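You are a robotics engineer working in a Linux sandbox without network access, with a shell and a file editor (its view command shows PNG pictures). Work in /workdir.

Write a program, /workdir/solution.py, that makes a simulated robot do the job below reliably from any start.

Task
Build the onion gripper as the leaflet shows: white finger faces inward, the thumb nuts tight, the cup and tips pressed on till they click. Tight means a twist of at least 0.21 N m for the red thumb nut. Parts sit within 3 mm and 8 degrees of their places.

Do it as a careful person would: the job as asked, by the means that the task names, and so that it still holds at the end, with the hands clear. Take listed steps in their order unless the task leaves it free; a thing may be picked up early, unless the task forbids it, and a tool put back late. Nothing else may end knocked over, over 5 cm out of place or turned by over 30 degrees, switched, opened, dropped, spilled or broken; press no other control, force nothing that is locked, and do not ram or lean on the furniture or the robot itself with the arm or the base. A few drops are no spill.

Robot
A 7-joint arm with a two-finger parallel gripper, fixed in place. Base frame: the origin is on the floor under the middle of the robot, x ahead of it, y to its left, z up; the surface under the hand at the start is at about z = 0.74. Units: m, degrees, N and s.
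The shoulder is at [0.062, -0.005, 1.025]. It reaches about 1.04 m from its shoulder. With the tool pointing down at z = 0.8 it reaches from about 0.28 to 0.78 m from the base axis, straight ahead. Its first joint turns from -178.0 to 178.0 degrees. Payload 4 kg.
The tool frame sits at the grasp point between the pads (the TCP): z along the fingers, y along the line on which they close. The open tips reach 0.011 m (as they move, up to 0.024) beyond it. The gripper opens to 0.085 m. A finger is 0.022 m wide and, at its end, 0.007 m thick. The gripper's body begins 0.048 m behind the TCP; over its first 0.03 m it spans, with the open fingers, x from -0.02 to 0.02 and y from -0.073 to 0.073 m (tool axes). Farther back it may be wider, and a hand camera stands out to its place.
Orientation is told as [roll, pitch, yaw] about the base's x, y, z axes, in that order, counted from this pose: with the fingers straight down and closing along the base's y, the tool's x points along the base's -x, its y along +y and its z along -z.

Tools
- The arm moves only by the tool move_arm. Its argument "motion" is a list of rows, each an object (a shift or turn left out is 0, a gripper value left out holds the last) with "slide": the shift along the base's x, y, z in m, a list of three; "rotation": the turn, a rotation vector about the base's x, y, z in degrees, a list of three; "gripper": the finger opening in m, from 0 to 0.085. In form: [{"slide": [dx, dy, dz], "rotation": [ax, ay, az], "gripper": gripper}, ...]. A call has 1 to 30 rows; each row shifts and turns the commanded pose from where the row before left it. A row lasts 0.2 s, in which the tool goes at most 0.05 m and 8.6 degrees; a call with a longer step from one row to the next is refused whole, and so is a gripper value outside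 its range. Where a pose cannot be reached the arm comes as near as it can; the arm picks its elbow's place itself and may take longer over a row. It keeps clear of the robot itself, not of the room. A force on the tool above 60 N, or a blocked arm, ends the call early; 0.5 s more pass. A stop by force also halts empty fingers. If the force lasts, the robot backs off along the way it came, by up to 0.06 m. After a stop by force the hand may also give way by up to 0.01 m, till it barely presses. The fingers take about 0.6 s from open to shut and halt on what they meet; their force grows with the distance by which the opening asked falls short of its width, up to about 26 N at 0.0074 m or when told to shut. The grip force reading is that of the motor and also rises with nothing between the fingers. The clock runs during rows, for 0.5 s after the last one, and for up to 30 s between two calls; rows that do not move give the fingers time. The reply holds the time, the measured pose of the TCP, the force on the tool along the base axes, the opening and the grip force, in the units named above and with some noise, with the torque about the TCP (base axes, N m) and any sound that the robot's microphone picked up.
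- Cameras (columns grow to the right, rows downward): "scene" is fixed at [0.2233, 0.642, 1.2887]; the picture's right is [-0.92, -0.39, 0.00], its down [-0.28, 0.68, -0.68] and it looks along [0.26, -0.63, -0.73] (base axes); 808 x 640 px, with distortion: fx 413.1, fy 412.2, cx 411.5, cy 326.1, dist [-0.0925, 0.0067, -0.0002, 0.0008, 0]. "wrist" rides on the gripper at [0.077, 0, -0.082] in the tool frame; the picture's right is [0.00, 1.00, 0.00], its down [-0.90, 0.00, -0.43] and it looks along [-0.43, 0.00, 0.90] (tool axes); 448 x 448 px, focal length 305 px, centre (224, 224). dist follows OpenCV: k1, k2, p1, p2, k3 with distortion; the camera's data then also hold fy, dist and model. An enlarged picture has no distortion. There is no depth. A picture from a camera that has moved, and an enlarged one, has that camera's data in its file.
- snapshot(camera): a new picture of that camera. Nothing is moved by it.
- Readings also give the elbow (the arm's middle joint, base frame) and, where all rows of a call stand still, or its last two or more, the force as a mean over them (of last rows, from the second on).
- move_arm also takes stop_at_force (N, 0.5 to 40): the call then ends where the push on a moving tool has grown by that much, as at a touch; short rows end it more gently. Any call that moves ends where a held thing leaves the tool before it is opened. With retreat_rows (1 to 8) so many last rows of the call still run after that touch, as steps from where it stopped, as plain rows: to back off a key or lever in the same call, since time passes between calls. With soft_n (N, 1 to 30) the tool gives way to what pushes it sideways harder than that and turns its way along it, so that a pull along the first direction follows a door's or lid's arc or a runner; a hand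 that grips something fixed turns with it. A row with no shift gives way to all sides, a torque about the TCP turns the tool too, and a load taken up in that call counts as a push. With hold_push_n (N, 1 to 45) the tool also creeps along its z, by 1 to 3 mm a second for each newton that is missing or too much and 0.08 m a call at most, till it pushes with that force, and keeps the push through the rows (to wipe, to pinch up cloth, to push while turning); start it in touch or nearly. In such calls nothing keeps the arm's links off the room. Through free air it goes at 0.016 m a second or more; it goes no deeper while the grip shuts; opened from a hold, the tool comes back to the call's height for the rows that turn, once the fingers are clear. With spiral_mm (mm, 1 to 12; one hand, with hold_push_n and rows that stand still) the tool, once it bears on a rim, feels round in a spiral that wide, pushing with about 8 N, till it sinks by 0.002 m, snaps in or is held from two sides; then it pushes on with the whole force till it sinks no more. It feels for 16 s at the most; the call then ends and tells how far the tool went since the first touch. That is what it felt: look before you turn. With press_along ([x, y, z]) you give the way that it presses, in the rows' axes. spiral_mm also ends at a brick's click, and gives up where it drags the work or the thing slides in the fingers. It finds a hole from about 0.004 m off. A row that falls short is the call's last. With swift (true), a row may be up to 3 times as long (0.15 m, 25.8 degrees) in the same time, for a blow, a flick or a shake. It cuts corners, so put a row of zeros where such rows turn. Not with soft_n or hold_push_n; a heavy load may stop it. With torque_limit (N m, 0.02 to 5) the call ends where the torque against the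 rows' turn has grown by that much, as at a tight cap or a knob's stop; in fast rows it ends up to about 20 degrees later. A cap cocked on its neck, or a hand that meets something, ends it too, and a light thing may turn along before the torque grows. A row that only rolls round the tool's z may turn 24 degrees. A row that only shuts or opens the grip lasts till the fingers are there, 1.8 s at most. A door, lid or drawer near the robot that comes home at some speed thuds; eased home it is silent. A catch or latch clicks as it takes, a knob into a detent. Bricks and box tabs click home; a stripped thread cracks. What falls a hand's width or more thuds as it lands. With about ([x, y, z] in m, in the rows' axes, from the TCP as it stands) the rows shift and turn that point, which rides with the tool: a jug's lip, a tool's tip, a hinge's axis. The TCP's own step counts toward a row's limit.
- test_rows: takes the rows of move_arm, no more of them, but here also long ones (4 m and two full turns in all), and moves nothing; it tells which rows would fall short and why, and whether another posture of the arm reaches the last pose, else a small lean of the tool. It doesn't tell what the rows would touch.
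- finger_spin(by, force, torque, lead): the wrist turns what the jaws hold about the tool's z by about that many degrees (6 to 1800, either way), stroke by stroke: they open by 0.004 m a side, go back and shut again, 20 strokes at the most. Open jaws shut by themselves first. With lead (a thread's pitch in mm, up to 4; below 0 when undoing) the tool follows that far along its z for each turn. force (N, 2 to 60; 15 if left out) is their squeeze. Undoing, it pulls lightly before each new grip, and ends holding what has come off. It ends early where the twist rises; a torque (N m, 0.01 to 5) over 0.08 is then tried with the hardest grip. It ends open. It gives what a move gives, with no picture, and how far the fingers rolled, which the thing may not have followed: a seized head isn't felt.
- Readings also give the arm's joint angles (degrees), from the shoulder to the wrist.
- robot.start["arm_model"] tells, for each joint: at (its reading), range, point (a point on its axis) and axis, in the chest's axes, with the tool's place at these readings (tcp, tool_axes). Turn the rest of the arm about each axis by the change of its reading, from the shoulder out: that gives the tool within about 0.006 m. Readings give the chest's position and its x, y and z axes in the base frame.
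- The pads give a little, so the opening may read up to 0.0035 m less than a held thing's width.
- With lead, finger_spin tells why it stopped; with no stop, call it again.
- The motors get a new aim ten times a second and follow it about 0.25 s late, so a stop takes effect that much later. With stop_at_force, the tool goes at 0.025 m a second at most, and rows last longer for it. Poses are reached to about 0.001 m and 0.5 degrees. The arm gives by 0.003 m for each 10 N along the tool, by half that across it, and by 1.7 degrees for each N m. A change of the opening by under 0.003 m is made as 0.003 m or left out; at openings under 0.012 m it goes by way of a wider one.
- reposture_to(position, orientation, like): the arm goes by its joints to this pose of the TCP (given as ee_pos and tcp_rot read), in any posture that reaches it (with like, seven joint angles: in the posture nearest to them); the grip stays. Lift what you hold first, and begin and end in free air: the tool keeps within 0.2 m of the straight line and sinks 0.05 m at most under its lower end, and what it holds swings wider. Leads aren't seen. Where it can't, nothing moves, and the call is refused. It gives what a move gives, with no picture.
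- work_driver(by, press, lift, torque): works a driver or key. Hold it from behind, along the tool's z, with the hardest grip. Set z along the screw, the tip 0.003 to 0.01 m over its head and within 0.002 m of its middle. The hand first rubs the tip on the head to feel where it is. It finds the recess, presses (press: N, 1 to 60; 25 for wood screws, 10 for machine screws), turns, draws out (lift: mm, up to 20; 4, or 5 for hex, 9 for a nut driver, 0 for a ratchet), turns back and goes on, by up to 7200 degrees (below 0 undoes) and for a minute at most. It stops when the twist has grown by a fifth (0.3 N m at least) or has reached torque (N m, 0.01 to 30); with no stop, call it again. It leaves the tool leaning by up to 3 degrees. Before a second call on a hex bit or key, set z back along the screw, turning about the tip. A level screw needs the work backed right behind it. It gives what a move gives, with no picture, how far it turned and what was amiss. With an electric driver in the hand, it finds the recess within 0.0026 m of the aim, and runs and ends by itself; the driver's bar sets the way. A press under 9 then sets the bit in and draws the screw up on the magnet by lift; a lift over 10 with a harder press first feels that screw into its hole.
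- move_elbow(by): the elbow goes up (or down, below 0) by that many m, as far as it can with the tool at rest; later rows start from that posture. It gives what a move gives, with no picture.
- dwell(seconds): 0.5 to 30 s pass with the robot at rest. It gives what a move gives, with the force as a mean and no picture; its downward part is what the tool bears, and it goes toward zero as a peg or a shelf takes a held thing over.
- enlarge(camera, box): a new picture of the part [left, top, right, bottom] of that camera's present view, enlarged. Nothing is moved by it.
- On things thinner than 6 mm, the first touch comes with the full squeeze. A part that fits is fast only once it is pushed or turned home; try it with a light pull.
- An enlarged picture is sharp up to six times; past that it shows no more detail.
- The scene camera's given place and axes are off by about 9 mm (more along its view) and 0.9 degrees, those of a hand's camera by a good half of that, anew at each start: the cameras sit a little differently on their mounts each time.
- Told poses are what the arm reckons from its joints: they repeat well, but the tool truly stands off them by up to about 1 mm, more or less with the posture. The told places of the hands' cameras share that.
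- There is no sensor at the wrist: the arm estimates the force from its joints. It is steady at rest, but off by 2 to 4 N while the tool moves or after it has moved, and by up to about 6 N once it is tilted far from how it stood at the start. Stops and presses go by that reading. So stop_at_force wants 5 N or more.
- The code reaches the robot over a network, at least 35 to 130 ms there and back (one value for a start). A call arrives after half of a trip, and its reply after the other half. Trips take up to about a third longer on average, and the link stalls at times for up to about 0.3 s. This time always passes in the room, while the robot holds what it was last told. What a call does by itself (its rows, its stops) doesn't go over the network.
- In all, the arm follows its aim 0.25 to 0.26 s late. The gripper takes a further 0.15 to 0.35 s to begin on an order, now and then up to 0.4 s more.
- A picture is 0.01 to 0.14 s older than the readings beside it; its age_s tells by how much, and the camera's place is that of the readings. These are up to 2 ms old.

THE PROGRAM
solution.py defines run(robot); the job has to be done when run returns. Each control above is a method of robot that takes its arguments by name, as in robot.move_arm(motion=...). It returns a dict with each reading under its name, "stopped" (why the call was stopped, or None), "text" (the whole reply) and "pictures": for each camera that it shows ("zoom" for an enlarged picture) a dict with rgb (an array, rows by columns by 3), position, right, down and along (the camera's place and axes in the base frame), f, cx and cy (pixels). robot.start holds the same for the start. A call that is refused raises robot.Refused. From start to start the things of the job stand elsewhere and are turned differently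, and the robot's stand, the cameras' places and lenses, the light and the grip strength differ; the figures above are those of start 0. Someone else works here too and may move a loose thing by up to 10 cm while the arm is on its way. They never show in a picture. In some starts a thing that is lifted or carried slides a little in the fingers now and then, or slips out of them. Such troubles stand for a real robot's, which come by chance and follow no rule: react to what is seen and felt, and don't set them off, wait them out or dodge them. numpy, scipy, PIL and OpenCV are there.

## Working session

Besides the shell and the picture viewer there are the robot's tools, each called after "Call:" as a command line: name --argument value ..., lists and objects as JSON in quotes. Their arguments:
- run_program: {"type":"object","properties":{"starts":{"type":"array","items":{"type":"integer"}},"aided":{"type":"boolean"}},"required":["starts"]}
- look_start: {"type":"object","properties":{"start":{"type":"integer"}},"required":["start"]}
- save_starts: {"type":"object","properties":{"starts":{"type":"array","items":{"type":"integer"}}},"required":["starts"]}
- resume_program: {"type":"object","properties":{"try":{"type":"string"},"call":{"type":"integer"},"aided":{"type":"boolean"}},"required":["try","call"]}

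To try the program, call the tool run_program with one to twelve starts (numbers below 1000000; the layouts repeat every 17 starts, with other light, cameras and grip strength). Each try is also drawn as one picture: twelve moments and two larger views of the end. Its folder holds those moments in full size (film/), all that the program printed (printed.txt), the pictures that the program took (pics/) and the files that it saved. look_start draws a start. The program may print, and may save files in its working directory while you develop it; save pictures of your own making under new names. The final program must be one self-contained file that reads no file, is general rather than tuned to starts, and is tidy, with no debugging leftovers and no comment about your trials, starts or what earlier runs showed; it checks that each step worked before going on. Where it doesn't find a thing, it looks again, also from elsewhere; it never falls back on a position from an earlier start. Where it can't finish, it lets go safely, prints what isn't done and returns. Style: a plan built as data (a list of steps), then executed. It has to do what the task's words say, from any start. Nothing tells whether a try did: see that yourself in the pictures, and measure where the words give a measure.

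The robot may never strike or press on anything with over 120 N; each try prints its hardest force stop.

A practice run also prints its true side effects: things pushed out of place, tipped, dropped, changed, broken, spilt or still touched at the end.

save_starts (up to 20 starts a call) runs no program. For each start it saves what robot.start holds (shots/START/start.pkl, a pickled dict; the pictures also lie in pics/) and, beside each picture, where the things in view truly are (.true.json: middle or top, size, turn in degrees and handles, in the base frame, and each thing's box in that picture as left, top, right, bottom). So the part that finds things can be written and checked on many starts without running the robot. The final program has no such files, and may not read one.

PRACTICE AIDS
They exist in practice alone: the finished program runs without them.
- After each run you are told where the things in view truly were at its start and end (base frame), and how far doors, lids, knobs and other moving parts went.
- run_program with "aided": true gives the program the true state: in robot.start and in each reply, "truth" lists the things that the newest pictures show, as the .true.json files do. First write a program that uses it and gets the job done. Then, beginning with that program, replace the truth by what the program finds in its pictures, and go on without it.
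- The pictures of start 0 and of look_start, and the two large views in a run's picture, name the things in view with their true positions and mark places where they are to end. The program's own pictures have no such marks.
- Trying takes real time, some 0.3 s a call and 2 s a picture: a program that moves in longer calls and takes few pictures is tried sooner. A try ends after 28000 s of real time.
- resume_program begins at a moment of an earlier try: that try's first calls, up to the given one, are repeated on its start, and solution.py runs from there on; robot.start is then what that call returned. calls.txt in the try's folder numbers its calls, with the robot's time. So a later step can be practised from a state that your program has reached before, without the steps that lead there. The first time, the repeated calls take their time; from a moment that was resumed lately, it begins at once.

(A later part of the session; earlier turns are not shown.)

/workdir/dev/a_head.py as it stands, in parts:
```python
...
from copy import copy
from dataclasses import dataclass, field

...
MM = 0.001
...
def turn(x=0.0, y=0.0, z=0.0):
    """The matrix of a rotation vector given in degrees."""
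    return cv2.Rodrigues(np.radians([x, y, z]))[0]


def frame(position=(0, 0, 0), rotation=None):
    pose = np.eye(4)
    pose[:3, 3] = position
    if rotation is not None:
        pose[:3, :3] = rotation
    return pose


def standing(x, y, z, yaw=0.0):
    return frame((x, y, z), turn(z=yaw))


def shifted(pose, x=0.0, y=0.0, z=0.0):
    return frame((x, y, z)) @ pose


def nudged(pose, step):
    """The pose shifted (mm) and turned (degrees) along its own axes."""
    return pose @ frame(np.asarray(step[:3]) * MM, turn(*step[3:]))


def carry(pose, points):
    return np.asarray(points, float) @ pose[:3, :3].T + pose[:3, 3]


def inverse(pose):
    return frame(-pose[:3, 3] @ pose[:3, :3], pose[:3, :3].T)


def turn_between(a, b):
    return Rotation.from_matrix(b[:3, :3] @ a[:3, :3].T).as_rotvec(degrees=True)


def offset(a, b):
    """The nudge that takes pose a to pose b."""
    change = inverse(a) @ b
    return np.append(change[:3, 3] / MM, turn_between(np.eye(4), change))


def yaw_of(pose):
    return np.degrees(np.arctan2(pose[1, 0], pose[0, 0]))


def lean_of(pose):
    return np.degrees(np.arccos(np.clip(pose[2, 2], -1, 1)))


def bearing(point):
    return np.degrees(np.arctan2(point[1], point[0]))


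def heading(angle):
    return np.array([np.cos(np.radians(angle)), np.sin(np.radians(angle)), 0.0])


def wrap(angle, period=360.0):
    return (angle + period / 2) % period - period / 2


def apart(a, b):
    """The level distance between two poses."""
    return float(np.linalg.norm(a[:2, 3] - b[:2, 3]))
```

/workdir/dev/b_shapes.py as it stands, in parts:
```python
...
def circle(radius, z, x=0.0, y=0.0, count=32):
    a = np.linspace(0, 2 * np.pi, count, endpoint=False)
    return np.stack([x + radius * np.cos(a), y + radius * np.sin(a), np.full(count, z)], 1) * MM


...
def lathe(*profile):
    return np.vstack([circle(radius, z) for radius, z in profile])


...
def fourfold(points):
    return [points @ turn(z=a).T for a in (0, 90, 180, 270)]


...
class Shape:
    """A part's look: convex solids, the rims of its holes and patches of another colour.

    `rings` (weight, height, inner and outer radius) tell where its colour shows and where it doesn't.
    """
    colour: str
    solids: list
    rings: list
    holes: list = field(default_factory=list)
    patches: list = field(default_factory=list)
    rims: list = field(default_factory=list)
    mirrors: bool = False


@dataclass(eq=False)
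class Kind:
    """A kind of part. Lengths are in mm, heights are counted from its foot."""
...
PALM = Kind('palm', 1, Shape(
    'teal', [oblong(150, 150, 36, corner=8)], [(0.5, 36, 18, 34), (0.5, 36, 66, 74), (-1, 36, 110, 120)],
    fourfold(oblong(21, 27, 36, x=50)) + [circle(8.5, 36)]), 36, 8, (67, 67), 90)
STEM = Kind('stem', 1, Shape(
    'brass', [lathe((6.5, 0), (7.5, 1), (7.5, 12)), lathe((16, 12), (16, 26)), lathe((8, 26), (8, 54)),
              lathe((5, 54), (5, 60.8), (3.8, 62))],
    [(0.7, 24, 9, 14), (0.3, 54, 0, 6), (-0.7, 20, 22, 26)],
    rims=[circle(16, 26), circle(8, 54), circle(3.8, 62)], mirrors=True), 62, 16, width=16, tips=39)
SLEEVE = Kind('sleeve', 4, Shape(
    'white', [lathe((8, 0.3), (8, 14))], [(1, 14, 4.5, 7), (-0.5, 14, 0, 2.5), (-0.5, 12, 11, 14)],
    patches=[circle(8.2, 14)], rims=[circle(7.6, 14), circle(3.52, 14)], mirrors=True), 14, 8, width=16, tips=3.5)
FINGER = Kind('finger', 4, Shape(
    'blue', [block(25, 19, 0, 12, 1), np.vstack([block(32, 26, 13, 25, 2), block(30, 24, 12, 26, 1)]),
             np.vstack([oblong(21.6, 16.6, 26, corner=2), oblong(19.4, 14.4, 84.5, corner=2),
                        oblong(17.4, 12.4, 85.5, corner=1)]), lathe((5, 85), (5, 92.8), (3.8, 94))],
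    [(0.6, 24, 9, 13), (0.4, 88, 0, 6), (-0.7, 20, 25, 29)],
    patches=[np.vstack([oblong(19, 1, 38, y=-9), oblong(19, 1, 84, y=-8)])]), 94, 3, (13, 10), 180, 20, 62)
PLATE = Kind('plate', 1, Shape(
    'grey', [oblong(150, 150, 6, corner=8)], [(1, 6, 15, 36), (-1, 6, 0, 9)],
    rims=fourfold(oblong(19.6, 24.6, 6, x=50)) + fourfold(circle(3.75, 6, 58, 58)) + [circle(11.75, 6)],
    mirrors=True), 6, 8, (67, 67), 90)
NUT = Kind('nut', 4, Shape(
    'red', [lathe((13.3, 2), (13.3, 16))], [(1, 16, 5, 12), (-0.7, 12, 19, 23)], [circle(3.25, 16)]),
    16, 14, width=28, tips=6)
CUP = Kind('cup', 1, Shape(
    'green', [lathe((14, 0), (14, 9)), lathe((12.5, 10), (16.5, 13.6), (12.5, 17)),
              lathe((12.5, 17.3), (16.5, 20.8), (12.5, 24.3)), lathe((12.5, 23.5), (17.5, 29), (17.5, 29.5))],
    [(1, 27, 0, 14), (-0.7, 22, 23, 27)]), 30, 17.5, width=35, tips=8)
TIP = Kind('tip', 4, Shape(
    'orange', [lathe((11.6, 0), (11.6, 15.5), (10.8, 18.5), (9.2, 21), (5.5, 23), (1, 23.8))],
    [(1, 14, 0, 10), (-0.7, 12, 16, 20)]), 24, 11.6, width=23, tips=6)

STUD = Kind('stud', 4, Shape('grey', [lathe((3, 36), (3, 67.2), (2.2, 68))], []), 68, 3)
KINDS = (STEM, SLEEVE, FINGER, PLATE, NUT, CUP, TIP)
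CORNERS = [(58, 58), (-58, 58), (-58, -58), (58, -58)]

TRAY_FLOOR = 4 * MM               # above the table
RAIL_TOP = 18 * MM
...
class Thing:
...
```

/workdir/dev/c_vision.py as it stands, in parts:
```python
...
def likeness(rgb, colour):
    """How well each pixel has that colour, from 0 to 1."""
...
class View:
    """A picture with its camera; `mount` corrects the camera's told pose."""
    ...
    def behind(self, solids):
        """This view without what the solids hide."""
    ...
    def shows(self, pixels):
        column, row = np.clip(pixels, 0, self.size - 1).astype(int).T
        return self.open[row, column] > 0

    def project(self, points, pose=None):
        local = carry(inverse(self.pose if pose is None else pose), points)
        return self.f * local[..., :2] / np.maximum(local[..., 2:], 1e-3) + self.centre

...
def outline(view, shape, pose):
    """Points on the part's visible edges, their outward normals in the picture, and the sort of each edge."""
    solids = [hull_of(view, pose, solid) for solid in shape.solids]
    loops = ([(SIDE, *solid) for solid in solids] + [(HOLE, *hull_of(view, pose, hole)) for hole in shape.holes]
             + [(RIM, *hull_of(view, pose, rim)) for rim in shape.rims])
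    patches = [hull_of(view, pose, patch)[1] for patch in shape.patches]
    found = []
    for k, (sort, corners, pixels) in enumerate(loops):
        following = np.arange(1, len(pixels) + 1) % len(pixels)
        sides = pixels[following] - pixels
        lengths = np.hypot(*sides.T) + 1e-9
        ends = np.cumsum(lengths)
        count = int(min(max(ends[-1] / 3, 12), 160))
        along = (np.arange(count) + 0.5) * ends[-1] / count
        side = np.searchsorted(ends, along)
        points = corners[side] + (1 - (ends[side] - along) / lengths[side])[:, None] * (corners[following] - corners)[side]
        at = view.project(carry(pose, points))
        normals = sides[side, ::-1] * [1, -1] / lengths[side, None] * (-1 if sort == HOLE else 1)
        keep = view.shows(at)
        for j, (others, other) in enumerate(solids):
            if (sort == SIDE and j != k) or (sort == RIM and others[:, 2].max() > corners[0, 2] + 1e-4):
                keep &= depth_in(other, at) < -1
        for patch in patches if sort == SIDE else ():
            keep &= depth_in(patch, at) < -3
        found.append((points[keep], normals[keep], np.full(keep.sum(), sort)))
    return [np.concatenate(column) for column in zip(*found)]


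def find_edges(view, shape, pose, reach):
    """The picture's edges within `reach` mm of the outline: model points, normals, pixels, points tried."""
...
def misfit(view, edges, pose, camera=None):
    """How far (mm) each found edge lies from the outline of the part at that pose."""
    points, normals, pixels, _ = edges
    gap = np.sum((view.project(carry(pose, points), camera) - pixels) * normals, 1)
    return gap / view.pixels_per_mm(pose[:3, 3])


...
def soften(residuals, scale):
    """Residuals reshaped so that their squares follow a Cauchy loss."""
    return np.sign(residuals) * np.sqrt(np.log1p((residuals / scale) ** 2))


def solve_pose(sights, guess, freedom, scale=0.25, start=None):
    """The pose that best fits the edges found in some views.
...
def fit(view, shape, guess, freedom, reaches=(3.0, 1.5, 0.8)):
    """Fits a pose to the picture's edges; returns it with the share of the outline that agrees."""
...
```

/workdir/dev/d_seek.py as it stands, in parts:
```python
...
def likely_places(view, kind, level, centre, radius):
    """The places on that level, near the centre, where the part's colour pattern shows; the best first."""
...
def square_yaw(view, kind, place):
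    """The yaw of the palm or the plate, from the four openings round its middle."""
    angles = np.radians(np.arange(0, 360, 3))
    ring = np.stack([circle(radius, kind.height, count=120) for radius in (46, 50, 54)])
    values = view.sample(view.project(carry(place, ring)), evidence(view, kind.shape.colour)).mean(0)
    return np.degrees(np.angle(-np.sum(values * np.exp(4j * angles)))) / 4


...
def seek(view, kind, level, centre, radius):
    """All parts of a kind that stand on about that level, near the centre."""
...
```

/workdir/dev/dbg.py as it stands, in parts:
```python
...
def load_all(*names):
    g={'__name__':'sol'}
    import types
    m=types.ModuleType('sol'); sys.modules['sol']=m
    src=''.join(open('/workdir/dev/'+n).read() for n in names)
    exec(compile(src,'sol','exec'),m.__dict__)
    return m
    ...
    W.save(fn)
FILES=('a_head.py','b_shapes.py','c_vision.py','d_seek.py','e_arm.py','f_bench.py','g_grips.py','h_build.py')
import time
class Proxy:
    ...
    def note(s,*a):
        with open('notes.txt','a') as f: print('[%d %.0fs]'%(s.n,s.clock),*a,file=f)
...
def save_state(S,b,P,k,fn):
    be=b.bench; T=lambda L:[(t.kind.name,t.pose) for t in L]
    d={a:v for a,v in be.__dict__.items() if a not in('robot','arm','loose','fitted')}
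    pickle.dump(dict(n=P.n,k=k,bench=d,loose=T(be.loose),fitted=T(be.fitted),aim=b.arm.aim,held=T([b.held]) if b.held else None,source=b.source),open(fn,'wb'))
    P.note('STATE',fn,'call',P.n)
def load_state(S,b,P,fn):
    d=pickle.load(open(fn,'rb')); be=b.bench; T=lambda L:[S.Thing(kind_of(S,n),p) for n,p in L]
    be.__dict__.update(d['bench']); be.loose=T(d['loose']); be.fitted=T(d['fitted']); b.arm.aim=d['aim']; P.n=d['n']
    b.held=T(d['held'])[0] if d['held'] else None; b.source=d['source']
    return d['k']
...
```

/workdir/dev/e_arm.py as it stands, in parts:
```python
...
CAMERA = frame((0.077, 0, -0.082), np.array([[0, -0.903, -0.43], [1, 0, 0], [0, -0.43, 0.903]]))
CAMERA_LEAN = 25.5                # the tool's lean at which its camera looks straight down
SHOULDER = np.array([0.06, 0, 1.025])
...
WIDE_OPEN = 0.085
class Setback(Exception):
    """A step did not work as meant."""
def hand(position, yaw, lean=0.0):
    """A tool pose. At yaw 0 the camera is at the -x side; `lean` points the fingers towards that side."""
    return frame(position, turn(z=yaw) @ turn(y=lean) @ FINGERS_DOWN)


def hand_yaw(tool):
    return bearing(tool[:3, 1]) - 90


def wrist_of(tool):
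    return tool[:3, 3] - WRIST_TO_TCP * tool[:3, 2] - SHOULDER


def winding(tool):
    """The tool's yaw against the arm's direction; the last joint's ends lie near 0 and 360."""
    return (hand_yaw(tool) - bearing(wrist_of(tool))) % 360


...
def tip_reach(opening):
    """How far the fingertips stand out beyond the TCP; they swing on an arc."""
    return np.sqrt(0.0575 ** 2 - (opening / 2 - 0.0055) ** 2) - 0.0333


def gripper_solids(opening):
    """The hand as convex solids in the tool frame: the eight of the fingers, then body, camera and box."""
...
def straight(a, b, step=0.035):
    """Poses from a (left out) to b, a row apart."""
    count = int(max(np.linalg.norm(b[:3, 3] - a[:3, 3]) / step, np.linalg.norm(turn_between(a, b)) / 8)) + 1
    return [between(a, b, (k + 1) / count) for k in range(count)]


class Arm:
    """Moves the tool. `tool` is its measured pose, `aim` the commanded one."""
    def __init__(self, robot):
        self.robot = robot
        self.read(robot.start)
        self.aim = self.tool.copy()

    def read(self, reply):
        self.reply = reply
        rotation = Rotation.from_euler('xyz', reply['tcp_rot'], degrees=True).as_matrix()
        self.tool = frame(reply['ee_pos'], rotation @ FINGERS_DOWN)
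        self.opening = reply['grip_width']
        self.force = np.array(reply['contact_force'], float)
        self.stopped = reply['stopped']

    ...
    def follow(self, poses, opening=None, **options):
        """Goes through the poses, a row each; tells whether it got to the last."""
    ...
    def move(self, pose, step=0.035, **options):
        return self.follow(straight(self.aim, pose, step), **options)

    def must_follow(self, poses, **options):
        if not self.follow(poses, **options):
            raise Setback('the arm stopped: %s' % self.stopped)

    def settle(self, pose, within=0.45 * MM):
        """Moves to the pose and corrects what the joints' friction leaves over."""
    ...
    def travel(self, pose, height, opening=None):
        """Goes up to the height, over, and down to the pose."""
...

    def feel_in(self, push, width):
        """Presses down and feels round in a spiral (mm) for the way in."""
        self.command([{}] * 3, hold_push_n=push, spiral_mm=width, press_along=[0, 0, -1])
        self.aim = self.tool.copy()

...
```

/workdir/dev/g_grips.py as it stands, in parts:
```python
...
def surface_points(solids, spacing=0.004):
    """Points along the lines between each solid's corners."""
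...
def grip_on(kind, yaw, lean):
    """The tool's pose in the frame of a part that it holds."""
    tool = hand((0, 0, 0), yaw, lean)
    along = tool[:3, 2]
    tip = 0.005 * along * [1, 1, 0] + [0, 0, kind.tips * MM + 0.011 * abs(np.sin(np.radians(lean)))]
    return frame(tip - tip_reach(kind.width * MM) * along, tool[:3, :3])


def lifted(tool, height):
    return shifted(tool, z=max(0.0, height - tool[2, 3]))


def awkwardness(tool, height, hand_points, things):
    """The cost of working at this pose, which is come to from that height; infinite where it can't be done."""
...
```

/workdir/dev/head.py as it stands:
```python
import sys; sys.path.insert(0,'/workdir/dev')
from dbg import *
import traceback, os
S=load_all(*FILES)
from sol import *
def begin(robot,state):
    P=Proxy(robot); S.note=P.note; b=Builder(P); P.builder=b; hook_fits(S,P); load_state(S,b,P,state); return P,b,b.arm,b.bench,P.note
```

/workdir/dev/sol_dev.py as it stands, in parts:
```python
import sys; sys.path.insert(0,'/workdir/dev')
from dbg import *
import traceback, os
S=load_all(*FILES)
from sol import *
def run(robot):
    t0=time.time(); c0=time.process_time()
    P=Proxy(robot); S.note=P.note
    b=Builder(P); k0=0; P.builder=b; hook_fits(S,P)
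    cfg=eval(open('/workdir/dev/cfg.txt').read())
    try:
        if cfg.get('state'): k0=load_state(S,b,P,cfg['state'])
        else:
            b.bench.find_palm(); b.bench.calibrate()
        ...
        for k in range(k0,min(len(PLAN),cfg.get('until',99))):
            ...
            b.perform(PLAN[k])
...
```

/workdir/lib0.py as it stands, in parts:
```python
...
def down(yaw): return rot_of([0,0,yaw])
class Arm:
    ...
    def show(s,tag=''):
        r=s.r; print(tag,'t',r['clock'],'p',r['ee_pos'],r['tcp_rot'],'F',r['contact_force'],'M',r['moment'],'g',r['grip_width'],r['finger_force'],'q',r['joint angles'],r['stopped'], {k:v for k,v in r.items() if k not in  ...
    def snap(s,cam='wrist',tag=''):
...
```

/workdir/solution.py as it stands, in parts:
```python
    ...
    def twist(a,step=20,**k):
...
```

```bash
cd /workdir/dev; mkdir -p old1; cp *.py old1/; python3 - <<'E'
import re
def sub(fn,a,b,n=1):
    s=open(fn).read(); assert s.count(a)>=1,(fn,a); open(fn,'w').write(s.replace(a,b) if n==0 else s.replace(a,b,n))
# shapes
sub('b_shapes.py',"    mirrors: bool = False\n","    mirrors: bool = False\n    above: float = -1             # what lies below this height is hidden\n")
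sub('b_shapes.py',"[lathe((13.3, 2), (13.3, 16))], [(1, 16, 5, 12), (-0.7, 12, 19, 23)], [circle(3.25, 16)]),\n    16, 14, width=28, tips=6)",
 "[lathe((13.55, 4), (13.55, 16))], [(1, 16, 5, 12), (-0.7, 12, 19, 23)], [circle(3.3, 16)]),\n    16, 14, width=27, tips=5)")
sub('b_shapes.py',"    mirrors=True), 6, 8, (67, 67), 90)","    mirrors=True), 6, 8, (67, 67), 90, 63.25, -5)")
sub('b_shapes.py',"STUD = Kind('stud', 4, Shape('grey', [lathe((3, 36), (3, 67.2), (2.2, 68))], []), 68, 3)\n",
"""STUD = Kind('stud', 4, Shape(
    'grey', [lathe((3, 36), (3, 67.2), (2.2, 68))], [], rims=[circle(2.2, 68)], mirrors=True, above=57), 68, 3)
STEM_TOP = replace(STEM, shape=replace(STEM.shape, solids=STEM.shape.solids[2:], above=34))
FINGER_TOP = replace(FINGER, shape=replace(FINGER.shape, solids=FINGER.shape.solids[2:], above=45))
""")
sub('a_head.py',"dataclass, field","dataclass, field, replace")
sub('c_vision.py',"keep = view.shows(at)\n","keep = view.shows(at) & (points[:, 2] > shape.above * MM)\n")
# arm
sub('e_arm.py',"        self.aim = self.tool.copy()\n\n    def read","        self.aim = self.tool.copy()\n        self.held = None              # the part in the hand, with its pose in the tool's frame\n\n    def read")
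sub('e_arm.py',"    def feel_in(self",'''    def twist(self, angle, centre=None, **options):
        """Turns the tool about the upright line through its TCP, or through the centre."""
        count = int(abs(angle) / (22.6 if centre is None else 8)) + 1
        pivot = frame(self.aim[:3, 3] if centre is None else centre)
        return self.follow([pivot @ standing(0, 0, 0, angle * (k + 1) / count) @ inverse(pivot) @ self.aim
                            for k in range(count)], **options)

    def feel_in(self''')
E
cat > f_bench.py <<'E'


# ---------------------------------------------------------------- what is known of the bench

def solids_of(things):
    return [carry(thing.pose, solid) for thing in things for solid in thing.kind.shape.solids]


class Bench:
    """Looks at the bench with the hand's camera and keeps what it has found."""

    def __init__(self, robot, arm):
        self.robot, self.arm = robot, arm
        self.camera = CAMERA          # its told pose in the tool's frame
        self.mount, self.balance = np.eye(4), np.ones(3)
        self.table = 0.74
        self.palm = None
        self.loose = []               # parts still to be fitted
        self.fitted = []              # parts on the palm, with poses in its frame

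    def clear_height(self):
        """The TCP's height at which the fingertips pass over everything."""
        return self.table + 0.175

    def view_of(self, picture, past_held):
        """The picture as a view, without what the gripper's fingers and the held part hide."""
        view = View(picture, self.mount, self.balance)
        view.tool = view.told @ inverse(self.camera)
        solids = gripper_solids(self.arm.opening)[:8] + solids_of([self.arm.held] if self.arm.held and past_held else [])
        return view.behind([carry(view.tool, solid) for solid in solids])

    def snapshot(self):
        return self.view_of(self.robot.snapshot(camera='wrist')['pictures']['wrist'], True)

    def close_up(self, kind, pose, margin=8, past_held=True):
        """An enlarged view of a part that is expected at the pose."""
        points = np.vstack(kind.shape.solids)
        points[:, 2] = np.maximum(points[:, 2], kind.shape.above * MM)
        local = carry(inverse(self.arm.tool @ CAMERA @ self.mount) @ pose, points)
        pixels = 305 * local[:, :2] / local[:, 2:] + 224
        low, high = pixels.min(0), pixels.max(0)
        half = np.clip((high - low).max() / 2 + margin * MM * 305 / local[:, 2].min(), 38, 224)
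        middle = np.clip((low + high) / 2, half, 448 - half)
        box = [int(v) for v in (*(middle - half), *(middle + half))]
        return self.view_of(self.robot.enlarge(camera='wrist', box=box)['pictures']['zoom'], past_held)

    def assembly(self):
        return [Thing(thing.kind, self.palm @ thing.pose) for thing in self.fitted]

    def obstacles(self, with_palm=True):
        studs = [Thing(STUD, self.palm @ standing(x * MM, y * MM, 0)) for x, y in CORNERS]
        return self.loose + self.assembly() + ([Thing(PALM, self.palm)] + studs if with_palm else [])

    def highest(self):
        """The height of the tallest thing on the bench."""
        return max([self.table + TRAY_FLOOR + FINGER.height * MM]
                   + [thing.pose[2, 3] + thing.kind.height * MM for thing in self.assembly()])

    def screens(self, pose):
        """The tall parts that may hide something at the pose."""
        eye = (self.arm.tool @ CAMERA)[:2, 3]
        return solids_of(thing for thing in self.loose + self.assembly()
                         if thing.kind in (FINGER, STEM, CUP, TIP) and apart(thing.pose, pose) > 0.01
                         and np.linalg.norm(thing.pose[:2, 3] - eye) < np.linalg.norm(pose[:2, 3] - eye) + 0.01)

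    def missing(self, kind):
        return kind.count - sum(thing.kind is kind for thing in self.fitted)

    def refresh(self, view, centre, radius):
        """Brings the list of the loose parts near the centre up to date."""
        def in_plain_view(thing):
            pixels = view.project(carry(thing.pose, np.vstack(thing.kind.shape.solids)))
            return np.linalg.norm(thing.pose[:2, 3] - centre) < radius - 0.005 and view.shows(pixels).all()

        for kind in KINDS:
            if not self.missing(kind):
                continue
            level = self.table + (RAIL_TOP if kind is PLATE else TRAY_FLOOR)
            found = [thing for thing in seek(view, kind, level, centre, radius)
                     if np.abs(carry(inverse(self.palm), thing.pose[:3, 3])[:2]).max() > 0.08]
            self.loose = found + [old for old in self.loose if old.kind is not kind or not (
                in_plain_view(old) or any(apart(old.pose, new.pose) < 0.015 for new in found))]

    def find(self, kind):
        """The loose parts of a kind; looks for them if none is known."""
        def known():
            return [thing for thing in self.loose if thing.kind is kind]

        if not known():
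            level = self.table + TRAY_FLOOR
            for place in self.hints(kind, level) + self.sweep():
                self.refresh(self.look_down(place), place, 0.22)
                note('looked for', kind.name, np.round(place, 3), [(t.kind.name, np.round(t.pose[:2, 3], 3).tolist()) for t in self.loose])
                if known():
                    break
            else:
                raise Setback('no %s was found' % kind.name)
        return known()

    def top_layer(self):
        """The palm or, once it is on, the plate, with its pose in the palm's frame."""
        return next((thing for thing in self.fitted if thing.kind is PLATE), Thing(PALM, np.eye(4)))

    def fit_top_layer(self, view, layer, palm, freedom, reaches):
        """Fits the palm or the plate in a view, past the parts that stand out of it."""
        floor = (palm @ layer.pose)[2, 3] + layer.kind.height * MM
        solids = solids_of(Thing(thing.kind, palm @ thing.pose) for thing in self.fitted if thing.kind is not PLATE)
        solids = [np.maximum(solid, [-9, -9, floor]) for solid in solids if solid[:, 2].max() > floor]
        return fit(view.behind(solids), layer.kind.shape, palm @ layer.pose, freedom, reaches)

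    def track_palm(self):
        """Brings the palm's pose up to date from where the hand is; returns by how much it changed."""
        view, layer = self.snapshot(), self.top_layer()
        pose, agreement = self.fit_top_layer(view, layer, self.palm, [5, 5, 1, 0, 0, 3], (4, 2, 1))
        palm = pose @ inverse(layer.pose)
        note('palm', np.round((palm[:3, 3] - self.palm[:3, 3]) / MM, 2), round(yaw_of(palm) - yaw_of(self.palm), 2), round(agreement, 2))
        if agreement < 0.5:
            raise Setback('the palm is not where it was')
        change, self.palm = apart(palm, self.palm), standing(*palm[:2, 3], self.table, yaw_of(palm))
        return change

    def look_down(self, point, height=0.3):
        """A view from straight above the point, or from as near to that as the arm reaches."""
        direction = bearing(np.append(point[:2], 0) - SHOULDER)
        for back in np.arange(0.03, 0.4, 0.02):
            tool = hand((0, 0, 0), direction + 180, CAMERA_LEAN)
            eye = np.append(point[:2], self.table + height) - back * heading(direction)
            tool[:3, 3] = eye - (tool @ CAMERA)[:3, 3]
            if np.linalg.norm(wrist_of(tool)) < 0.71:
                break
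        self.arm.travel(tool, self.clear_height(), WIDE_OPEN)
        return self.snapshot()

    def hints(self, kind, level):
        """Places where the scene camera shows something like that part."""
        view = View(self.robot.snapshot(camera='scene')['pictures']['scene'])
        places = likely_places(view, kind, level, (0.3, 0), 0.7)
        return [place for place in places if 0.3 < np.linalg.norm(place) < 1.0 and place[0] > 0][:kind.count + 1]

    def sweep(self):
        """Places to look from that cover the bench, the nearest to the palm first."""
        places = [radius * heading(angle)[:2] for radius in (0.5, 0.75) for angle in range(-75, 76, 25)]
        middle = self.arm.tool if self.palm is None else self.palm
        return sorted(places, key=lambda place: np.linalg.norm(place - middle[:2, 3]))

    def find_palm(self):
        for place in self.hints(PALM, self.table) + self.sweep():
            for _ in range(2):
                view = self.look_down(place, 0.32)
                pale = view.rgb[(likeness(view.rgb, 'white') > 0.9)
                                & (view.rgb.mean(2) > np.percentile(view.rgb.mean(2), 80))]
                if len(pale):
                    self.balance = self.balance * pale.mean() / pale.mean(0)
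                spots = likely_places(view, PALM, self.table, place, 0.22)
                if not len(spots):
                    break
                guess = standing(*spots[0], self.table, square_yaw(view, PALM, standing(*spots[0], self.table)))
                pose, agreement = fit(view, PALM.shape, guess, [10, 10, 20, 1, 1, 5], (8, 4, 2, 1))
                if agreement > 0.7:
                    self.palm = standing(*pose[:3, 3], yaw_of(pose))
                    return
                place = spots[0]
        raise Setback('the palm was not found')

    def calibrate(self):
        """Finds how the camera sits on the hand, from views of the palm, and the table's height, by a touch."""
        direction = bearing(self.palm[:3, 3] - SHOULDER)
        sights = []
        for wind, lean, distance, aside in ((180, 0, 0.21, 0.06), (180, 0, 0.21, -0.06), (90, 0, 0.3, 0),
                                            (90, 0, 0.19, 0), (270, 0, 0.21, -0.05), (270, 0, 0.21, 0.05)):
            tool = hand((0, 0, 0), direction + wind, lean)
            target = carry(tool @ CAMERA, [aside, -0.25 * distance, distance])
            tool[:3, 3] = carry(self.palm, [0, 0, PALM.height * MM]) - target
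            while np.linalg.norm(wrist_of(tool)) > 0.71:
                tool = shifted(tool, *(-0.01 * heading(direction)))
            self.arm.travel(tool, self.table + 0.145)
            view = self.snapshot()
            pose, agreement = fit(view, PALM.shape, self.palm, [20, 20, 20, 2, 2, 3], (9, 5, 2.5, 1.2))
            if agreement > 0.6:
                sights.append((view, find_edges(view, PALM.shape, pose, 1.0)))
        if len(sights) < 4:
            raise Setback('the palm was not seen well enough to check the camera')
        self.solve_mount(sights)
        spot = min(carry(self.palm, fourfold(np.array([28, 28, PALM.height]) * MM)), key=np.linalg.norm)
        above = hand(spot + [0, 0, tip_reach(0) + 0.016], direction + 180)
        self.arm.travel(above, self.table + 0.13, 0.0)
        if self.arm.move(shifted(above, z=-0.04), 0.002, stop_at_force=7):
            raise Setback('the palm was not felt')
        self.table = self.palm[2, 3] = self.arm.tool[2, 3] - tip_reach(0) - PALM.height * MM
        self.arm.move(shifted(above, z=0.04))
        self.solve_mount(sights)

    def solve_mount(self, sights):
        def poses(values):
            return nudged(np.eye(4), values[:6]), nudged(self.palm, [*values[6:8], 0, 0, 0, values[8]])

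        def residuals(values):
            mount, palm = poses(values)
            gaps = [soften(misfit(view, edges, palm, view.told @ mount), 0.4) for view, edges in sights]
            return np.concatenate(gaps + [values / [2, 2, 2, 0.3, 0.3, 0.3, 30, 30, 10]])

        self.mount, self.palm = poses(least_squares(residuals, np.zeros(9), x_scale=1.0).x)
E
cat > t13.py <<'E'
import sys; sys.path.insert(0,'/workdir/dev')
from dbg import *
S=load_all(*FILES)
from sol import *
np.set_printoptions(precision=5,suppress=True)
L=[]
for s in range(17):
    r=type('R',(),{})(); r.start=pickle.load(open('/workdir/shots/%d/start.pkl'%s,'rb'))
    a=Arm(r); c=inverse(a.tool)@View(r.start['pictures']['wrist']).told
    L.append(offset(CAMERA,c))
L=np.array(L); print(L.mean(0),L.std(0)); print(nudged(CAMERA,L.mean(0)))
E
python3 t13.py
```

```text
[-0.04649  0.11195 -0.05756 -0.02002  0.01277  0.00528] [0.24656 0.26748 0.19424 0.0827  0.06794 0.05398]
[[ 0.00001 -0.90285 -0.43032  0.07692]
 [ 1.      -0.00009  0.00022 -0.00005]
 [-0.00024 -0.43032  0.90285 -0.0821 ]
 [ 0.       0.       0.       1.     ]]
```

```bash
cd /workdir/dev; python3 - <<'E'
def sub(fn,a,b,n=1):
    s=open(fn).read(); assert s.count(a)>=1,(fn,a); open(fn,'w').write(s.replace(a,b) if n==0 else s.replace(a,b,n))
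sub('f_bench.py',"        self.camera = CAMERA          # its told pose in the tool's frame\n","")
sub('f_bench.py',"inverse(self.camera)","inverse(CAMERA)")
sub('g_grips.py','''def lifted(tool''','''def plate_grip(yaw, lean, roll):
    """The tool's pose in the plate's frame, with one pad in the middle hole and one on the edge at +y."""
    rotation = turn(x=-roll) @ hand((0, 0, 0), 0, lean)[:3, :3]
    depth = min(11, 17 - PLATE.width * np.sin(np.radians(roll)) - 11 * np.sin(np.radians(abs(lean))))
    inner_tip = np.array([0, 11.75, PLATE.height]) + rotation[:, 2] * depth
    inner_tip[0] -= rotation[0, 2] * min(depth, PLATE.height) / 2
    position = (inner_tip + rotation[:, 1] * PLATE.width / 2) * MM - rotation[:, 2] * tip_reach(PLATE.width * MM)
    return standing(0, 0, 0, yaw) @ frame(position, rotation)


def grips(kind):
    """The grips to choose from, as groups that differ in yaw only; each with its cost, the cheapest first."""
    if kind is PLATE:
        tilts = sorted(((lean, roll) for lean in (0, 2, -2, 4, -4, 7, -7) for roll in (0, 2, 4, 6, 8, 10, 12)),
                       key=lambda tilt: np.hypot(*tilt))
        return [(5 * np.hypot(*tilt), [plate_grip(yaw, *tilt) for yaw in range(0, 360, 90)]) for tilt in tilts]
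    return [(abs(lean), [grip_on(kind, yaw, lean) for yaw in range(0, 360, 90 if kind.period else 15)])
            for lean in (0, 4, -4, 8, -8, 12, -12, 16, -16, 20, -20, 25, -25, 30, -30)]


def tilt_of(tool):
    """How far the tool is from pointing straight down."""
    return 180 - lean_of(tool)


def lifted(tool''')
sub('dbg.py',"held=T([b.held]) if b.held else None","held=T([b.arm.held]) if b.arm.held else None")
sub('dbg.py',"b.held=T(d['held'])","b.arm.held=T(d['held'])")
E
cat > h_build.py <<'E'

# ---------------------------------------------------------------- the work

@dataclass
class Step:
    name: str
    kind: Kind
    seat: np.ndarray              # the part's last pose, in the palm's frame
    entry: float                  # how far above the seat it meets its hole or its pin, in mm
    method: str
    pin: Thing = None             # what it goes onto, if that stands out of the plate


THREAD = 6                        # a nut's thread starts this many mm above its seat; its pitch is 1 mm
TIGHT = 0.33                      # N m, with room for the error of the reading


class Builder:
    """Takes the parts one by one and fits them."""

    def __init__(self, robot):
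        self.robot = robot
        self.arm = Arm(robot)
        self.bench = Bench(robot, self.arm)
        self.source = None            # where the held part stood

    def room_opening(self, kind):
        return (kind.width + (9 if kind is PLATE else 14)) * MM

    def hand_points(self, kind):
        return surface_points(gripper_solids(self.room_opening(kind)))

    def carry_height(self, kind):
        return self.bench.highest() + (max(kind.tips, 5) + 45) * MM

    def seat_tool(self, step, grip, points):
        """The best pose of the tool for putting a part that is held so on its seat, and its cost."""
        seat = self.bench.palm @ step.seat
        yaws = [0] if step.kind is FINGER else range(0, 360, step.kind.period or 15)
        others = [] if step.kind is PLATE else self.bench.obstacles(with_palm=False)
        tools = [seat @ standing(0, 0, 0, yaw) @ grip for yaw in yaws]
        costs = [awkwardness(tool, self.carry_height(step.kind), points, others) for tool in tools]
        return tools[int(np.argmin(costs))], min(costs)

    def choose_grip(self, step, things):
        """The part and the grip on it that are the easiest to take and to put in place."""
        kind, height, points = step.kind, self.carry_height(step.kind), self.hand_points(step.kind)
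        best = (np.inf, None, None)
        for tilt_cost, group in grips(kind):
            if tilt_cost > best[0]:
                break
            placing = {}
            for thing in things:
                others = [other for other in self.bench.obstacles() if other is not thing]
                for k, grip in enumerate(group):
                    cost = tilt_cost + awkwardness(thing.pose @ grip, height, points, others)
                    if cost >= best[0]:
                        continue
                    key = k if kind is FINGER else 0
                    if key not in placing:
                        placing[key] = self.seat_tool(step, grip, points)[1]
                    if cost + placing[key] < best[0]:
                        best = (cost + placing[key], thing, grip)
        if best[1] is None:
            raise Setback('there is no way to take a %s' % kind.name)
        return best[1:]

    def take(self, step):
        """Grips a part of the step's kind where it stands."""
        arm, bench, kind = self.arm, self.bench, step.kind
        height = self.carry_height(kind)
        thing, grip = self.choose_grip(step, bench.find(kind))
        for _ in range(4):
            arm.travel(lifted(thing.pose @ grip, height), height, self.room_opening(kind))
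            before = thing.pose
            bench.refresh(bench.snapshot(), before[:2, 3], 0.11)
            near = [other for other in bench.find(kind) if apart(other.pose, before) < 0.03]
            thing, grip = self.choose_grip(step, near or bench.find(kind))
            if apart(thing.pose @ grip, arm.tool) < 0.02 and np.linalg.norm(turn_between(thing.pose @ grip, arm.tool)) < 35:
                break
        sights = []
        self.watch(thing, sights, 'A')
        back = (kind.height - kind.tips + 10) * MM

        def drawn_back(distance):
            return thing.pose @ grip @ frame((0, 0, -distance)) if kind is PLATE else shifted(thing.pose @ grip, z=distance)

        arm.must_follow(straight(arm.aim, lifted(drawn_back(back), arm.aim[2, 3])))
        arm.must_follow(straight(arm.aim, drawn_back(back), 0.02))
        self.watch(thing, sights, 'B')
        if kind is PLATE:
            arm.settle(drawn_back(0.013), 0.35 * MM)
        if not arm.move(drawn_back(0 if kind is PLATE else 0.001), 0.004, stop_at_force=7):
            note('descent stopped', arm.stopped, (arm.tool[2, 3] - (thing.pose @ grip)[2, 3]) / MM)
            raise Setback('the hand met something beside the %s' % kind.name)
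        if kind is not PLATE:
            self.watch(thing, sights, 'C')
            arm.settle(thing.pose @ grip, 0.5 * MM)
        width = arm.grip(0.0)
        note('gripped', kind.name, width, arm.reply['finger_force'], 'lean', round(tilt_of(arm.tool), 1))
        if width < 0.5 * kind.width * MM:
            raise Setback('the %s was missed' % kind.name)
        bench.loose.remove(thing)
        self.source = thing.pose
        pose = inverse(arm.tool) @ thing.pose
        if kind is not PLATE:
            pose[1, 3] = 0
        twist = hand_yaw(inverse(pose))
        arm.held = Thing(kind, pose @ standing(0, 0, 0, wrap(twist, 90) if kind.period else twist))
        self.check_held(sideways=2, down=0)

    def fetch(self, step):
        """Takes a part of the step's kind and lifts it."""
        arm, bench = self.arm, self.bench
        self.take(step)
        if step.kind is PLATE and tilt_of(arm.tool) > 9:
            self.draw_nearer()
            self.take(step)
        arm.must_follow(straight(arm.aim, shifted(arm.aim, z=0.015), 0.008))

    def draw_nearer(self):
        """Slides the held plate along its rails, towards the edge at which it is held."""
        arm = self.arm
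        way = 0.05 * heading(bearing(arm.tool[:3, 1]))
        arm.must_follow(straight(arm.aim, shifted(arm.aim, *way), 0.005))
        self.bench.loose.append(Thing(PLATE, shifted(self.source, *way)))
        self.let_go()

    def watch(self, thing, sights, tag=''):
        """Takes one more close view of a part that stands still, and fits its pose to all of them."""
        kind = thing.kind
        view = self.bench.close_up(kind, thing.pose).behind(self.bench.screens(thing.pose))
        freedom = np.array([5, 5, 2, 0, 0, 10 if kind.period else 0])
        pose, agreement = fit(view, kind.shape, thing.pose, freedom, (4, 2, 0.8))
        if agreement < 0.4:
            note('watch', tag, kind.name, 'agreement', round(agreement, 2))
            self.bench.loose.remove(thing)
            raise Setback('the %s is no longer where it was seen' % kind.name)
        sights.append((view, find_edges(view, kind.shape, pose, 0.6)))
        thing.pose = solve_pose(sights, thing.pose, freedom * [1, 1, 1 if len(sights) > 1 else 0, 1, 1, 1])
        note('watch', tag, kind.name, np.round(thing.pose[:3, 3] / MM, 1), round(yaw_of(thing.pose), 1), 'single', np.round((pose[:3, 3] - thing.pose[:3, 3]) / MM, 1), round(agreement, 2))

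    def check_held(self, sideways=0.4, down=5):
        """Looks how the part sits in the hand; it may have shifted by about so many mm since the last look."""
        held = self.arm.held
        kind = held.kind
        view = self.bench.close_up(kind, self.arm.tool @ held.pose, past_held=False)
        guess = view.tool @ held.pose
        closing = np.abs(held.pose[1, :2]) > 0.7
        freedom = [*np.where(closing, 0.3, sideways), down, *np.where(closing, down / 5, 0), 1.5 if kind.period else 0]
        if kind is PLATE:
            freedom = [2, 2, 3, 3, 3, 1]
        pose, agreement = fit(view, kind.shape, guess, freedom, (4, 2, 0.8))
        note('held', kind.name, np.round(offset(guess, pose), 2), round(agreement, 2), self.arm.opening)
        if agreement < 0.4:
            raise Setback('the %s is not seen well in the hand' % kind.name)
        held.pose = inverse(view.tool) @ pose

    def sight_pin(self, step):
        """How far the pin that the part goes onto stands from where it is expected."""
        kind, guess = step.pin.kind, self.bench.palm @ step.pin.pose
        view = self.bench.close_up(kind, guess).behind(self.bench.screens(guess))
        pose, agreement = fit(view, kind.shape, guess, [1.5, 1.5, 0, 0, 0, 2 if kind.period else 0], (2.5, 1.2, 0.6))
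        note('pin', np.round((pose[:3, 3] - guess[:3, 3]) / MM, 2), round(agreement, 2))
        if agreement < 0.4:
            raise Setback('the place for the %s is not seen well' % step.kind.name)
        return pose[:3, 3] - guess[:3, 3]

    def bring(self, step):
        """Brings the held part to just above where it enters; returns the part's pose at the seat."""
        arm, bench, kind = self.arm, self.bench, step.kind
        height = self.carry_height(kind)
        for _ in range(3):
            tool, cost = self.seat_tool(step, inverse(arm.held.pose), self.hand_points(kind))
            if cost == np.inf:
                raise Setback('the %s cannot be put in place as it is held' % kind.name)
            seat = standing(*(bench.palm @ step.seat)[:3, 3], yaw_of(tool @ arm.held.pose))
            seat = inverse(bench.palm) @ seat
            aside = frame((0, -0.12 if kind is PLATE else 0, 0))
            arm.travel(lifted(tool @ aside, height), height)
            if bench.track_palm() < 0.01:
                break

        def above(distance):
            return shifted(bench.palm @ seat @ inverse(arm.held.pose), z=distance * MM)

        hover = above(step.entry + (30 if step.pin else 12))
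        arm.must_follow(straight(arm.aim, lifted(hover, arm.aim[2, 3])))
        arm.must_follow(straight(arm.aim, hover, 0.02) + [hover])
        self.check_held()
        if step.pin:
            seat = inverse(bench.palm) @ shifted(bench.palm @ seat, *self.sight_pin(step))
        elif kind is not PLATE:
            bench.track_palm()
        arm.settle(above(step.entry + 3))
        note('settled', np.round((arm.tool[:3, 3] - above(0)[:3, 3]) / MM, 2), np.round(turn_between(above(0), arm.tool), 2))
        return bench.palm @ seat

    def gap_to(self, seat):
        """How far the held part is above the seat, in mm."""
        return ((self.arm.tool @ self.arm.held.pose)[2, 3] - seat[2, 3]) / MM

    def lower(self, seat, gap):
        """Lowers the held part till it rests at that many mm above the seat."""
        arm = self.arm
        arm.move(shifted(arm.aim, z=(gap - 3 - self.gap_to(seat)) * MM), 0.002, stop_at_force=7)
        note('down', np.round(((arm.tool @ arm.held.pose)[:3, 3] - seat[:3, 3]) / MM, 2), arm.force, bool(arm.stopped))
        for _ in range(2):
            if self.gap_to(seat) < gap + 3:
                return
            arm.feel_in(8, 2)
            note('felt', np.round(((arm.tool @ arm.held.pose)[:3, 3] - seat[:3, 3]) / MM, 2), arm.force, arm.stopped)
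        if self.gap_to(seat) > gap + 3:
            raise Setback('the %s did not go in' % arm.held.kind.name)

    def let_go(self):
        arm = self.arm
        kind, arm.held = arm.held.kind, None
        arm.grip(self.room_opening(kind) - (3 * MM if kind is PLATE else 0))
        arm.must_follow(straight(arm.aim, shifted(arm.aim, z=(kind.height - kind.tips + 12) * MM), 0.01))

    def set_down(self, step):
        self.lower(self.bring(step), 0)
        self.let_go()
        self.confirm(step)

    def slide_on(self, step):
        """Threads the plate onto the fingers as far as the hand can go with it, and lets it slide home."""
        arm, bench = self.arm, self.bench
        seat = self.bring(step)
        for gap in (50, 44):
            arm.move(shifted(seat @ inverse(arm.held.pose), z=gap * MM), 0.002, stop_at_force=7)
            note('lowered', round(self.gap_to(seat), 1), arm.force, arm.stopped)
            if self.gap_to(seat) > gap + 2:
                raise Setback('the plate did not go over the fingers')
            self.check_held()
        self.let_go()
        arm.must_follow(straight(arm.aim, shifted(arm.aim, z=0.03)))
        layer = Thing(PLATE, inverse(bench.palm) @ seat)
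        pose, agreement = bench.fit_top_layer(bench.snapshot(), layer, bench.palm, [3, 3, 10, 3, 3, 2], (6, 3, 1.5, 0.8))
        note('confirm plate', np.round(offset(seat, pose), 2), round(agreement, 2))
        bench.fitted.append(Thing(PLATE, inverse(bench.palm) @ standing(*pose[:2, 3], seat[2, 3], yaw_of(pose))))

    def stroke_for(self, seat):
        """The tool's pose on the seated nut from which the longest clockwise stroke begins, and its angle."""
        points = surface_points(gripper_solids(0.034))
        others = self.bench.obstacles(with_palm=False)
        direction = bearing(seat[:3, 3] - SHOULDER)
        for lean in (0, 4, 7, 10):
            tools = [standing(*seat[:3, 3], direction + wind) @ shifted(grip_on(NUT, 0, lean), z=0.004)
                     for wind in range(45, 316, 15)]
            best, run = (0, None), 0
            for tool in tools:
                run = run + 1 if awkwardness(tool, tool[2, 3] + 0.02, points, others) < np.inf else 0
                best = max(best, (run - 1, tool), key=lambda stroke: stroke[0])
            if best[0] >= 6 or (lean == 10 and best[0] >= 3):
                return best[1], best[0] // 3 * 45
        raise Setback('there is no room to turn the nut')

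    def screw_on(self, step):
        """Sets the nut on its stud and turns it down, stroke by stroke, till it is tight."""
        arm = self.arm
        seat = self.bring(step)
        self.lower(seat, THREAD)
        first, angle = self.stroke_for(seat)
        centre = seat[:3, 3] if tilt_of(first) > 1 else None
        note('stroke', angle, tilt_of(first), winding(first))
        arm.held, turned = None, 0
        while turned < 360 * (THREAD + 3):
            arm.grip(0.034)
            start = shifted(first, z=max(0, THREAD - turned / 360) * MM)
            arm.twist(winding(start) - winding(arm.aim), centre)
            arm.settle(start, 0.6 * MM)
            arm.grip(0.0)
            before, width = winding(arm.tool), arm.opening
            done = arm.twist(-angle, centre, torque_limit=0.25, **({'hold_push_n': 4} if turned < 360 else {}))
            turned += before - winding(arm.tool)
            note('turned', round(turned), np.round((arm.tool[:3, 3] - first[:3, 3]) / MM, 1), width, arm.opening, arm.force, arm.reply['moment'][2], (arm.stopped or '')[:70])
            if not done:
                break
        for _ in range(12):
            arm.twist(-5, centre)
            note('tighten', arm.reply['moment'][2], arm.opening)
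            if arm.reply['moment'][2] > TIGHT:
                break
        arm.held = Thing(NUT, np.eye(4))
        arm.grip(0.034)
        self.let_go()
        self.confirm(step)

    def press_on(self, step):
        """Presses the part onto its nipple till it clicks."""
        arm = self.arm
        seat = self.bring(step)
        arm.move(shifted(arm.aim, z=(-3 - self.gap_to(seat)) * MM), 0.002, stop_at_force=7)
        note('down', np.round(((arm.tool @ arm.held.pose)[:3, 3] - seat[:3, 3]) / MM, 2), arm.force, arm.reply['text'])
        for _ in range(8):
            arm.move(shifted(arm.aim, z=-0.002), 0.002)
            arm.aim = shifted(arm.aim, z=0)
            note('press', np.round(((arm.tool @ arm.held.pose)[:3, 3] - seat[:3, 3]) / MM, 2), arm.force, arm.opening, arm.reply['text'].split('\n')[11:])
            if arm.force[2] > 30:
                break
        self.check_held()
        self.let_go()
        self.confirm(step)

    def confirm(self, step):
        """Looks whether the part sits on its seat."""
        bench, kind = self.bench, step.kind
        seat = bench.palm @ step.seat
        view = bench.close_up(kind, seat).behind(bench.screens(seat))
        pose, agreement = fit(view, kind.shape, seat, [1, 1, 3, 0, 0, 5 if kind.period else 0])
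        note('confirm', kind.name, np.round((inverse(seat) @ pose)[:3, 3] / MM, 2), round(yaw_of(inverse(seat) @ pose), 1), round(agreement, 2))
        bench.fitted.append(Thing(kind, step.seat))

    def perform(self, step):
        self.fetch(step)
        getattr(self, step.method)(step)


def seat_at(x, y, z, yaw=0.0):
    return standing(x * MM, y * MM, z * MM, yaw)


POCKETS = [(50, 0, -90), (0, 50, 0), (-50, 0, 90), (0, -50, 180)]
PLAN = ([Step('stem', STEM, seat_at(0, 0, 24), 12, 'set_down')]
        + [Step('sleeve %d' % (k + 1), SLEEVE, seat_at(x, y, 36), 32, 'set_down') for k, (x, y) in enumerate(CORNERS)]
        + [Step('finger %d' % (k + 1), FINGER, seat_at(x, y, 24, yaw), 12, 'set_down')
           for k, (x, y, yaw) in enumerate(POCKETS)]
        + [Step('plate', PLATE, seat_at(0, 0, 50), 69, 'slide_on')]
        + [Step('nut %d' % (k + 1), NUT, seat_at(x, y, 56), 12, 'screw_on', Thing(STUD, seat_at(x, y, 0)))
           for k, (x, y) in enumerate(CORNERS[::2] + CORNERS[1::2])]
        + [Step('cup', CUP, seat_at(0, 0, 78), 8, 'press_on', Thing(STEM_TOP, seat_at(0, 0, 24)))]
        + [Step('tip %d' % (k + 1), TIP, seat_at(x, y, 109.5), 8.5, 'press_on', Thing(FINGER_TOP, seat_at(x, y, 24, yaw)))
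           for k, (x, y, yaw) in enumerate(POCKETS)])
E
cat > t14.py <<'E'
import sys; sys.path.insert(0,'/workdir/dev')
from dbg import *
S=load_all(*FILES)
from sol import *
np.set_printoptions(precision=2,suppress=True)
for t in [(0,0),(0,12),(7,0),(7,12)]:
    g=plate_grip(0,*t); w=0.06325
    print(t,g[:3,3]*1000,'z',g[:3,2],'tips',carry(g,[[0,-w/2,tip_reach(w)],[0,w/2,tip_reach(w)]])*1000)
E
python3 t14.py
```

```text
(0, 0) [ 0.   43.38 12.92] z [ 0.  0. -1.] tips [[ 0.   11.75 -5.  ]
 [ 0.   75.   -5.  ]]
(0, 12) [ 0.   45.61 13.19] z [ 0.   -0.21 -0.98] tips [[  0.    10.95   2.23]
 [  0.    72.82 -10.92]]
(7, 0) [ 1.21 43.38 12.87] z [-0.12  0.   -0.99] tips [[-0.97 11.75 -4.92]
 [-0.97 75.   -4.92]]
(7, 12) [ 2.03 45.86 14.39] z [-0.12 -0.21 -0.97] tips [[-0.15 11.23  3.56]
 [-0.15 73.1  -9.59]]
```

```bash
cd /workdir; cp dev/sol_dev.py solution.py; echo "{'state':'/workdir/runs/014_start13/state10.pkl','until':16}" > dev/cfg.txt
```

```text
(no output)
```

Call:
resume_program --try "014_start13" --call 287

```text
start 13: the program ran to its end; ended at 399 s after 29 calls; force stops 0; side effects: grip nut2 is still touched; picture: runs/019_start13/film.png
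truly, at the start (base frame, m): gripper palm middle [0.473, 0.261, 0.774], turned -165.0 degrees; bellows finger middle [0.302, 0.524, 0.791], turned 126.0 degrees; bellows finger middle [0.215, 0.545, 0.791], turned 45.0 degrees; bellows finger middle [0.346, 0.486, 0.791], turned -47.0 degrees; bellows finger middle [0.389, 0.441, 0.791], turned -47.0 degrees; spacer sleeve middle [0.551, 0.111, 0.751], turned -45.0 degrees; spacer sleeve middle [0.595, 0.067, 0.751], turned -45.0 degrees; spacer sleeve middle [0.639, 0.023, 0.751], turned -45.0 degrees; spacer sleeve middle [0.681, -0.046, 0.751], turned -133.0 degrees; suction stem middle [0.239, 0.496, 0.775], turned -47.0 degrees; clamp plate middle [0.705, 0.133, 0.761], turned -45.0 degrees; red thumb nut middle [0.511, 0.069, 0.752], turned -45.0 degrees; finger tip middle [0.266, 0.457, 0.756], turned 67.0 degrees; red thumb nut middle [0.554, 0.026, 0.752], turned -45.0 degrees; finger tip middle [0.19, 0.483, 0.756], turned -37.0 degrees; red thumb nut middle [0.598, -0.018, 0.752], turned -45.0 degrees
truly, at the end (base frame, m): gripper palm middle [0.473, 0.261, 0.774], turned -165.0 degrees; bellows finger middle [0.425, 0.248, 0.811], turned 105.0 degrees; bellows finger middle [0.461, 0.309, 0.811], turned 15.0 degrees; bellows finger middle [0.521, 0.274, 0.811], turned -75.0 degrees; bellows finger middle [0.486, 0.213, 0.811], turned -165.0 degrees; spacer sleeve middle [0.515, 0.331, 0.783], turned -17.0 degrees; suction stem middle [0.473, 0.261, 0.795], turned -167.0 degrees; clamp plate middle [0.473, 0.26, 0.793], turned -75.0 degrees; red thumb nut middle [0.511, 0.07, 0.752], turned -45.0 degrees; finger tip middle [0.266, 0.457, 0.756], turned 67.0 degrees; red thumb nut middle [0.554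, 0.026, 0.752], turned -45.0 degrees; finger tip middle [0.19, 0.483, 0.756], turned -37.0 degrees; red thumb nut middle [0.514, 0.332, 0.81], turned 0.0 degrees; finger tip middle [0.244, 0.39, 0.756], turned -47.0 degrees; red thumb nut middle [0.642, -0.062, 0.752], turned -45.0 degrees; finger tip middle [0.287, 0.345, 0.756], turned -47.0 degrees
Traceback (most recent call last):
  File "solution.py", line 19, in run
    b.perform(PLAN[k])
    ~~~~~~~~~^^^^^^^^^
  File "sol", line 1228, in perform
  File "sol", line 1175, in screw_on
  File "sol", line 1168, in stroke_for
sol.Setback: there is no room to turn the nut

real 26 cpu 8
```

```bash
cd /workdir; cat runs/019_start13/notes.txt | cut -c1-260
```

```text
[287 0s] STATE state10.pkl call 287
[287 0s] ===== nut 1
[291 371s] watch A nut [597.5 -18.4 743.8] 0.0 single [-0.  0. -0.] 0.68
[294 377s] watch B nut [597.7 -18.3 744.6] 0.0 single [-0.3  0.1 -0.4] 0.86
[296 379s] watch C nut [597.6 -18.4 744.1] 0.0 single [ 0.1 -0.3 -0.2] 0.86
[302 384s] gripped nut 0.0281 30.3 lean 0.1
[303 384s] held nut [-0.74  0.35 -0.    0.   -0.   -0.  ] 0.72 0.0281
[306 390s] palm [ 0.26 -0.17  0.51] 0.5 0.78
[309 392s] held nut [ 0.16  0.1  -0.19  0.   -0.02 -0.  ] 0.79 0.0281
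[310 392s] pin [ 0.51 -0.37  0.  ] 0.96
[315 397s] settled [ 0.58 -0.68 15.06] [ 0.2   0.09 -0.1 ]
[316 399s] down [ 0.47 -0.11  6.08] [-2.6 -1.8  6.4] False
[316 399s] Traceback (most recent call last):
  File "solution.py", line 19, in run
    b.perform(PLAN[k])
    ~~~~~~~~~^^^^^^^^^
  File "sol", line 1228, in perform
  File "sol", line 1175, in screw_on
  File "sol", line 1168, in stroke_for
sol.Setback: there is no room to turn the nut
```

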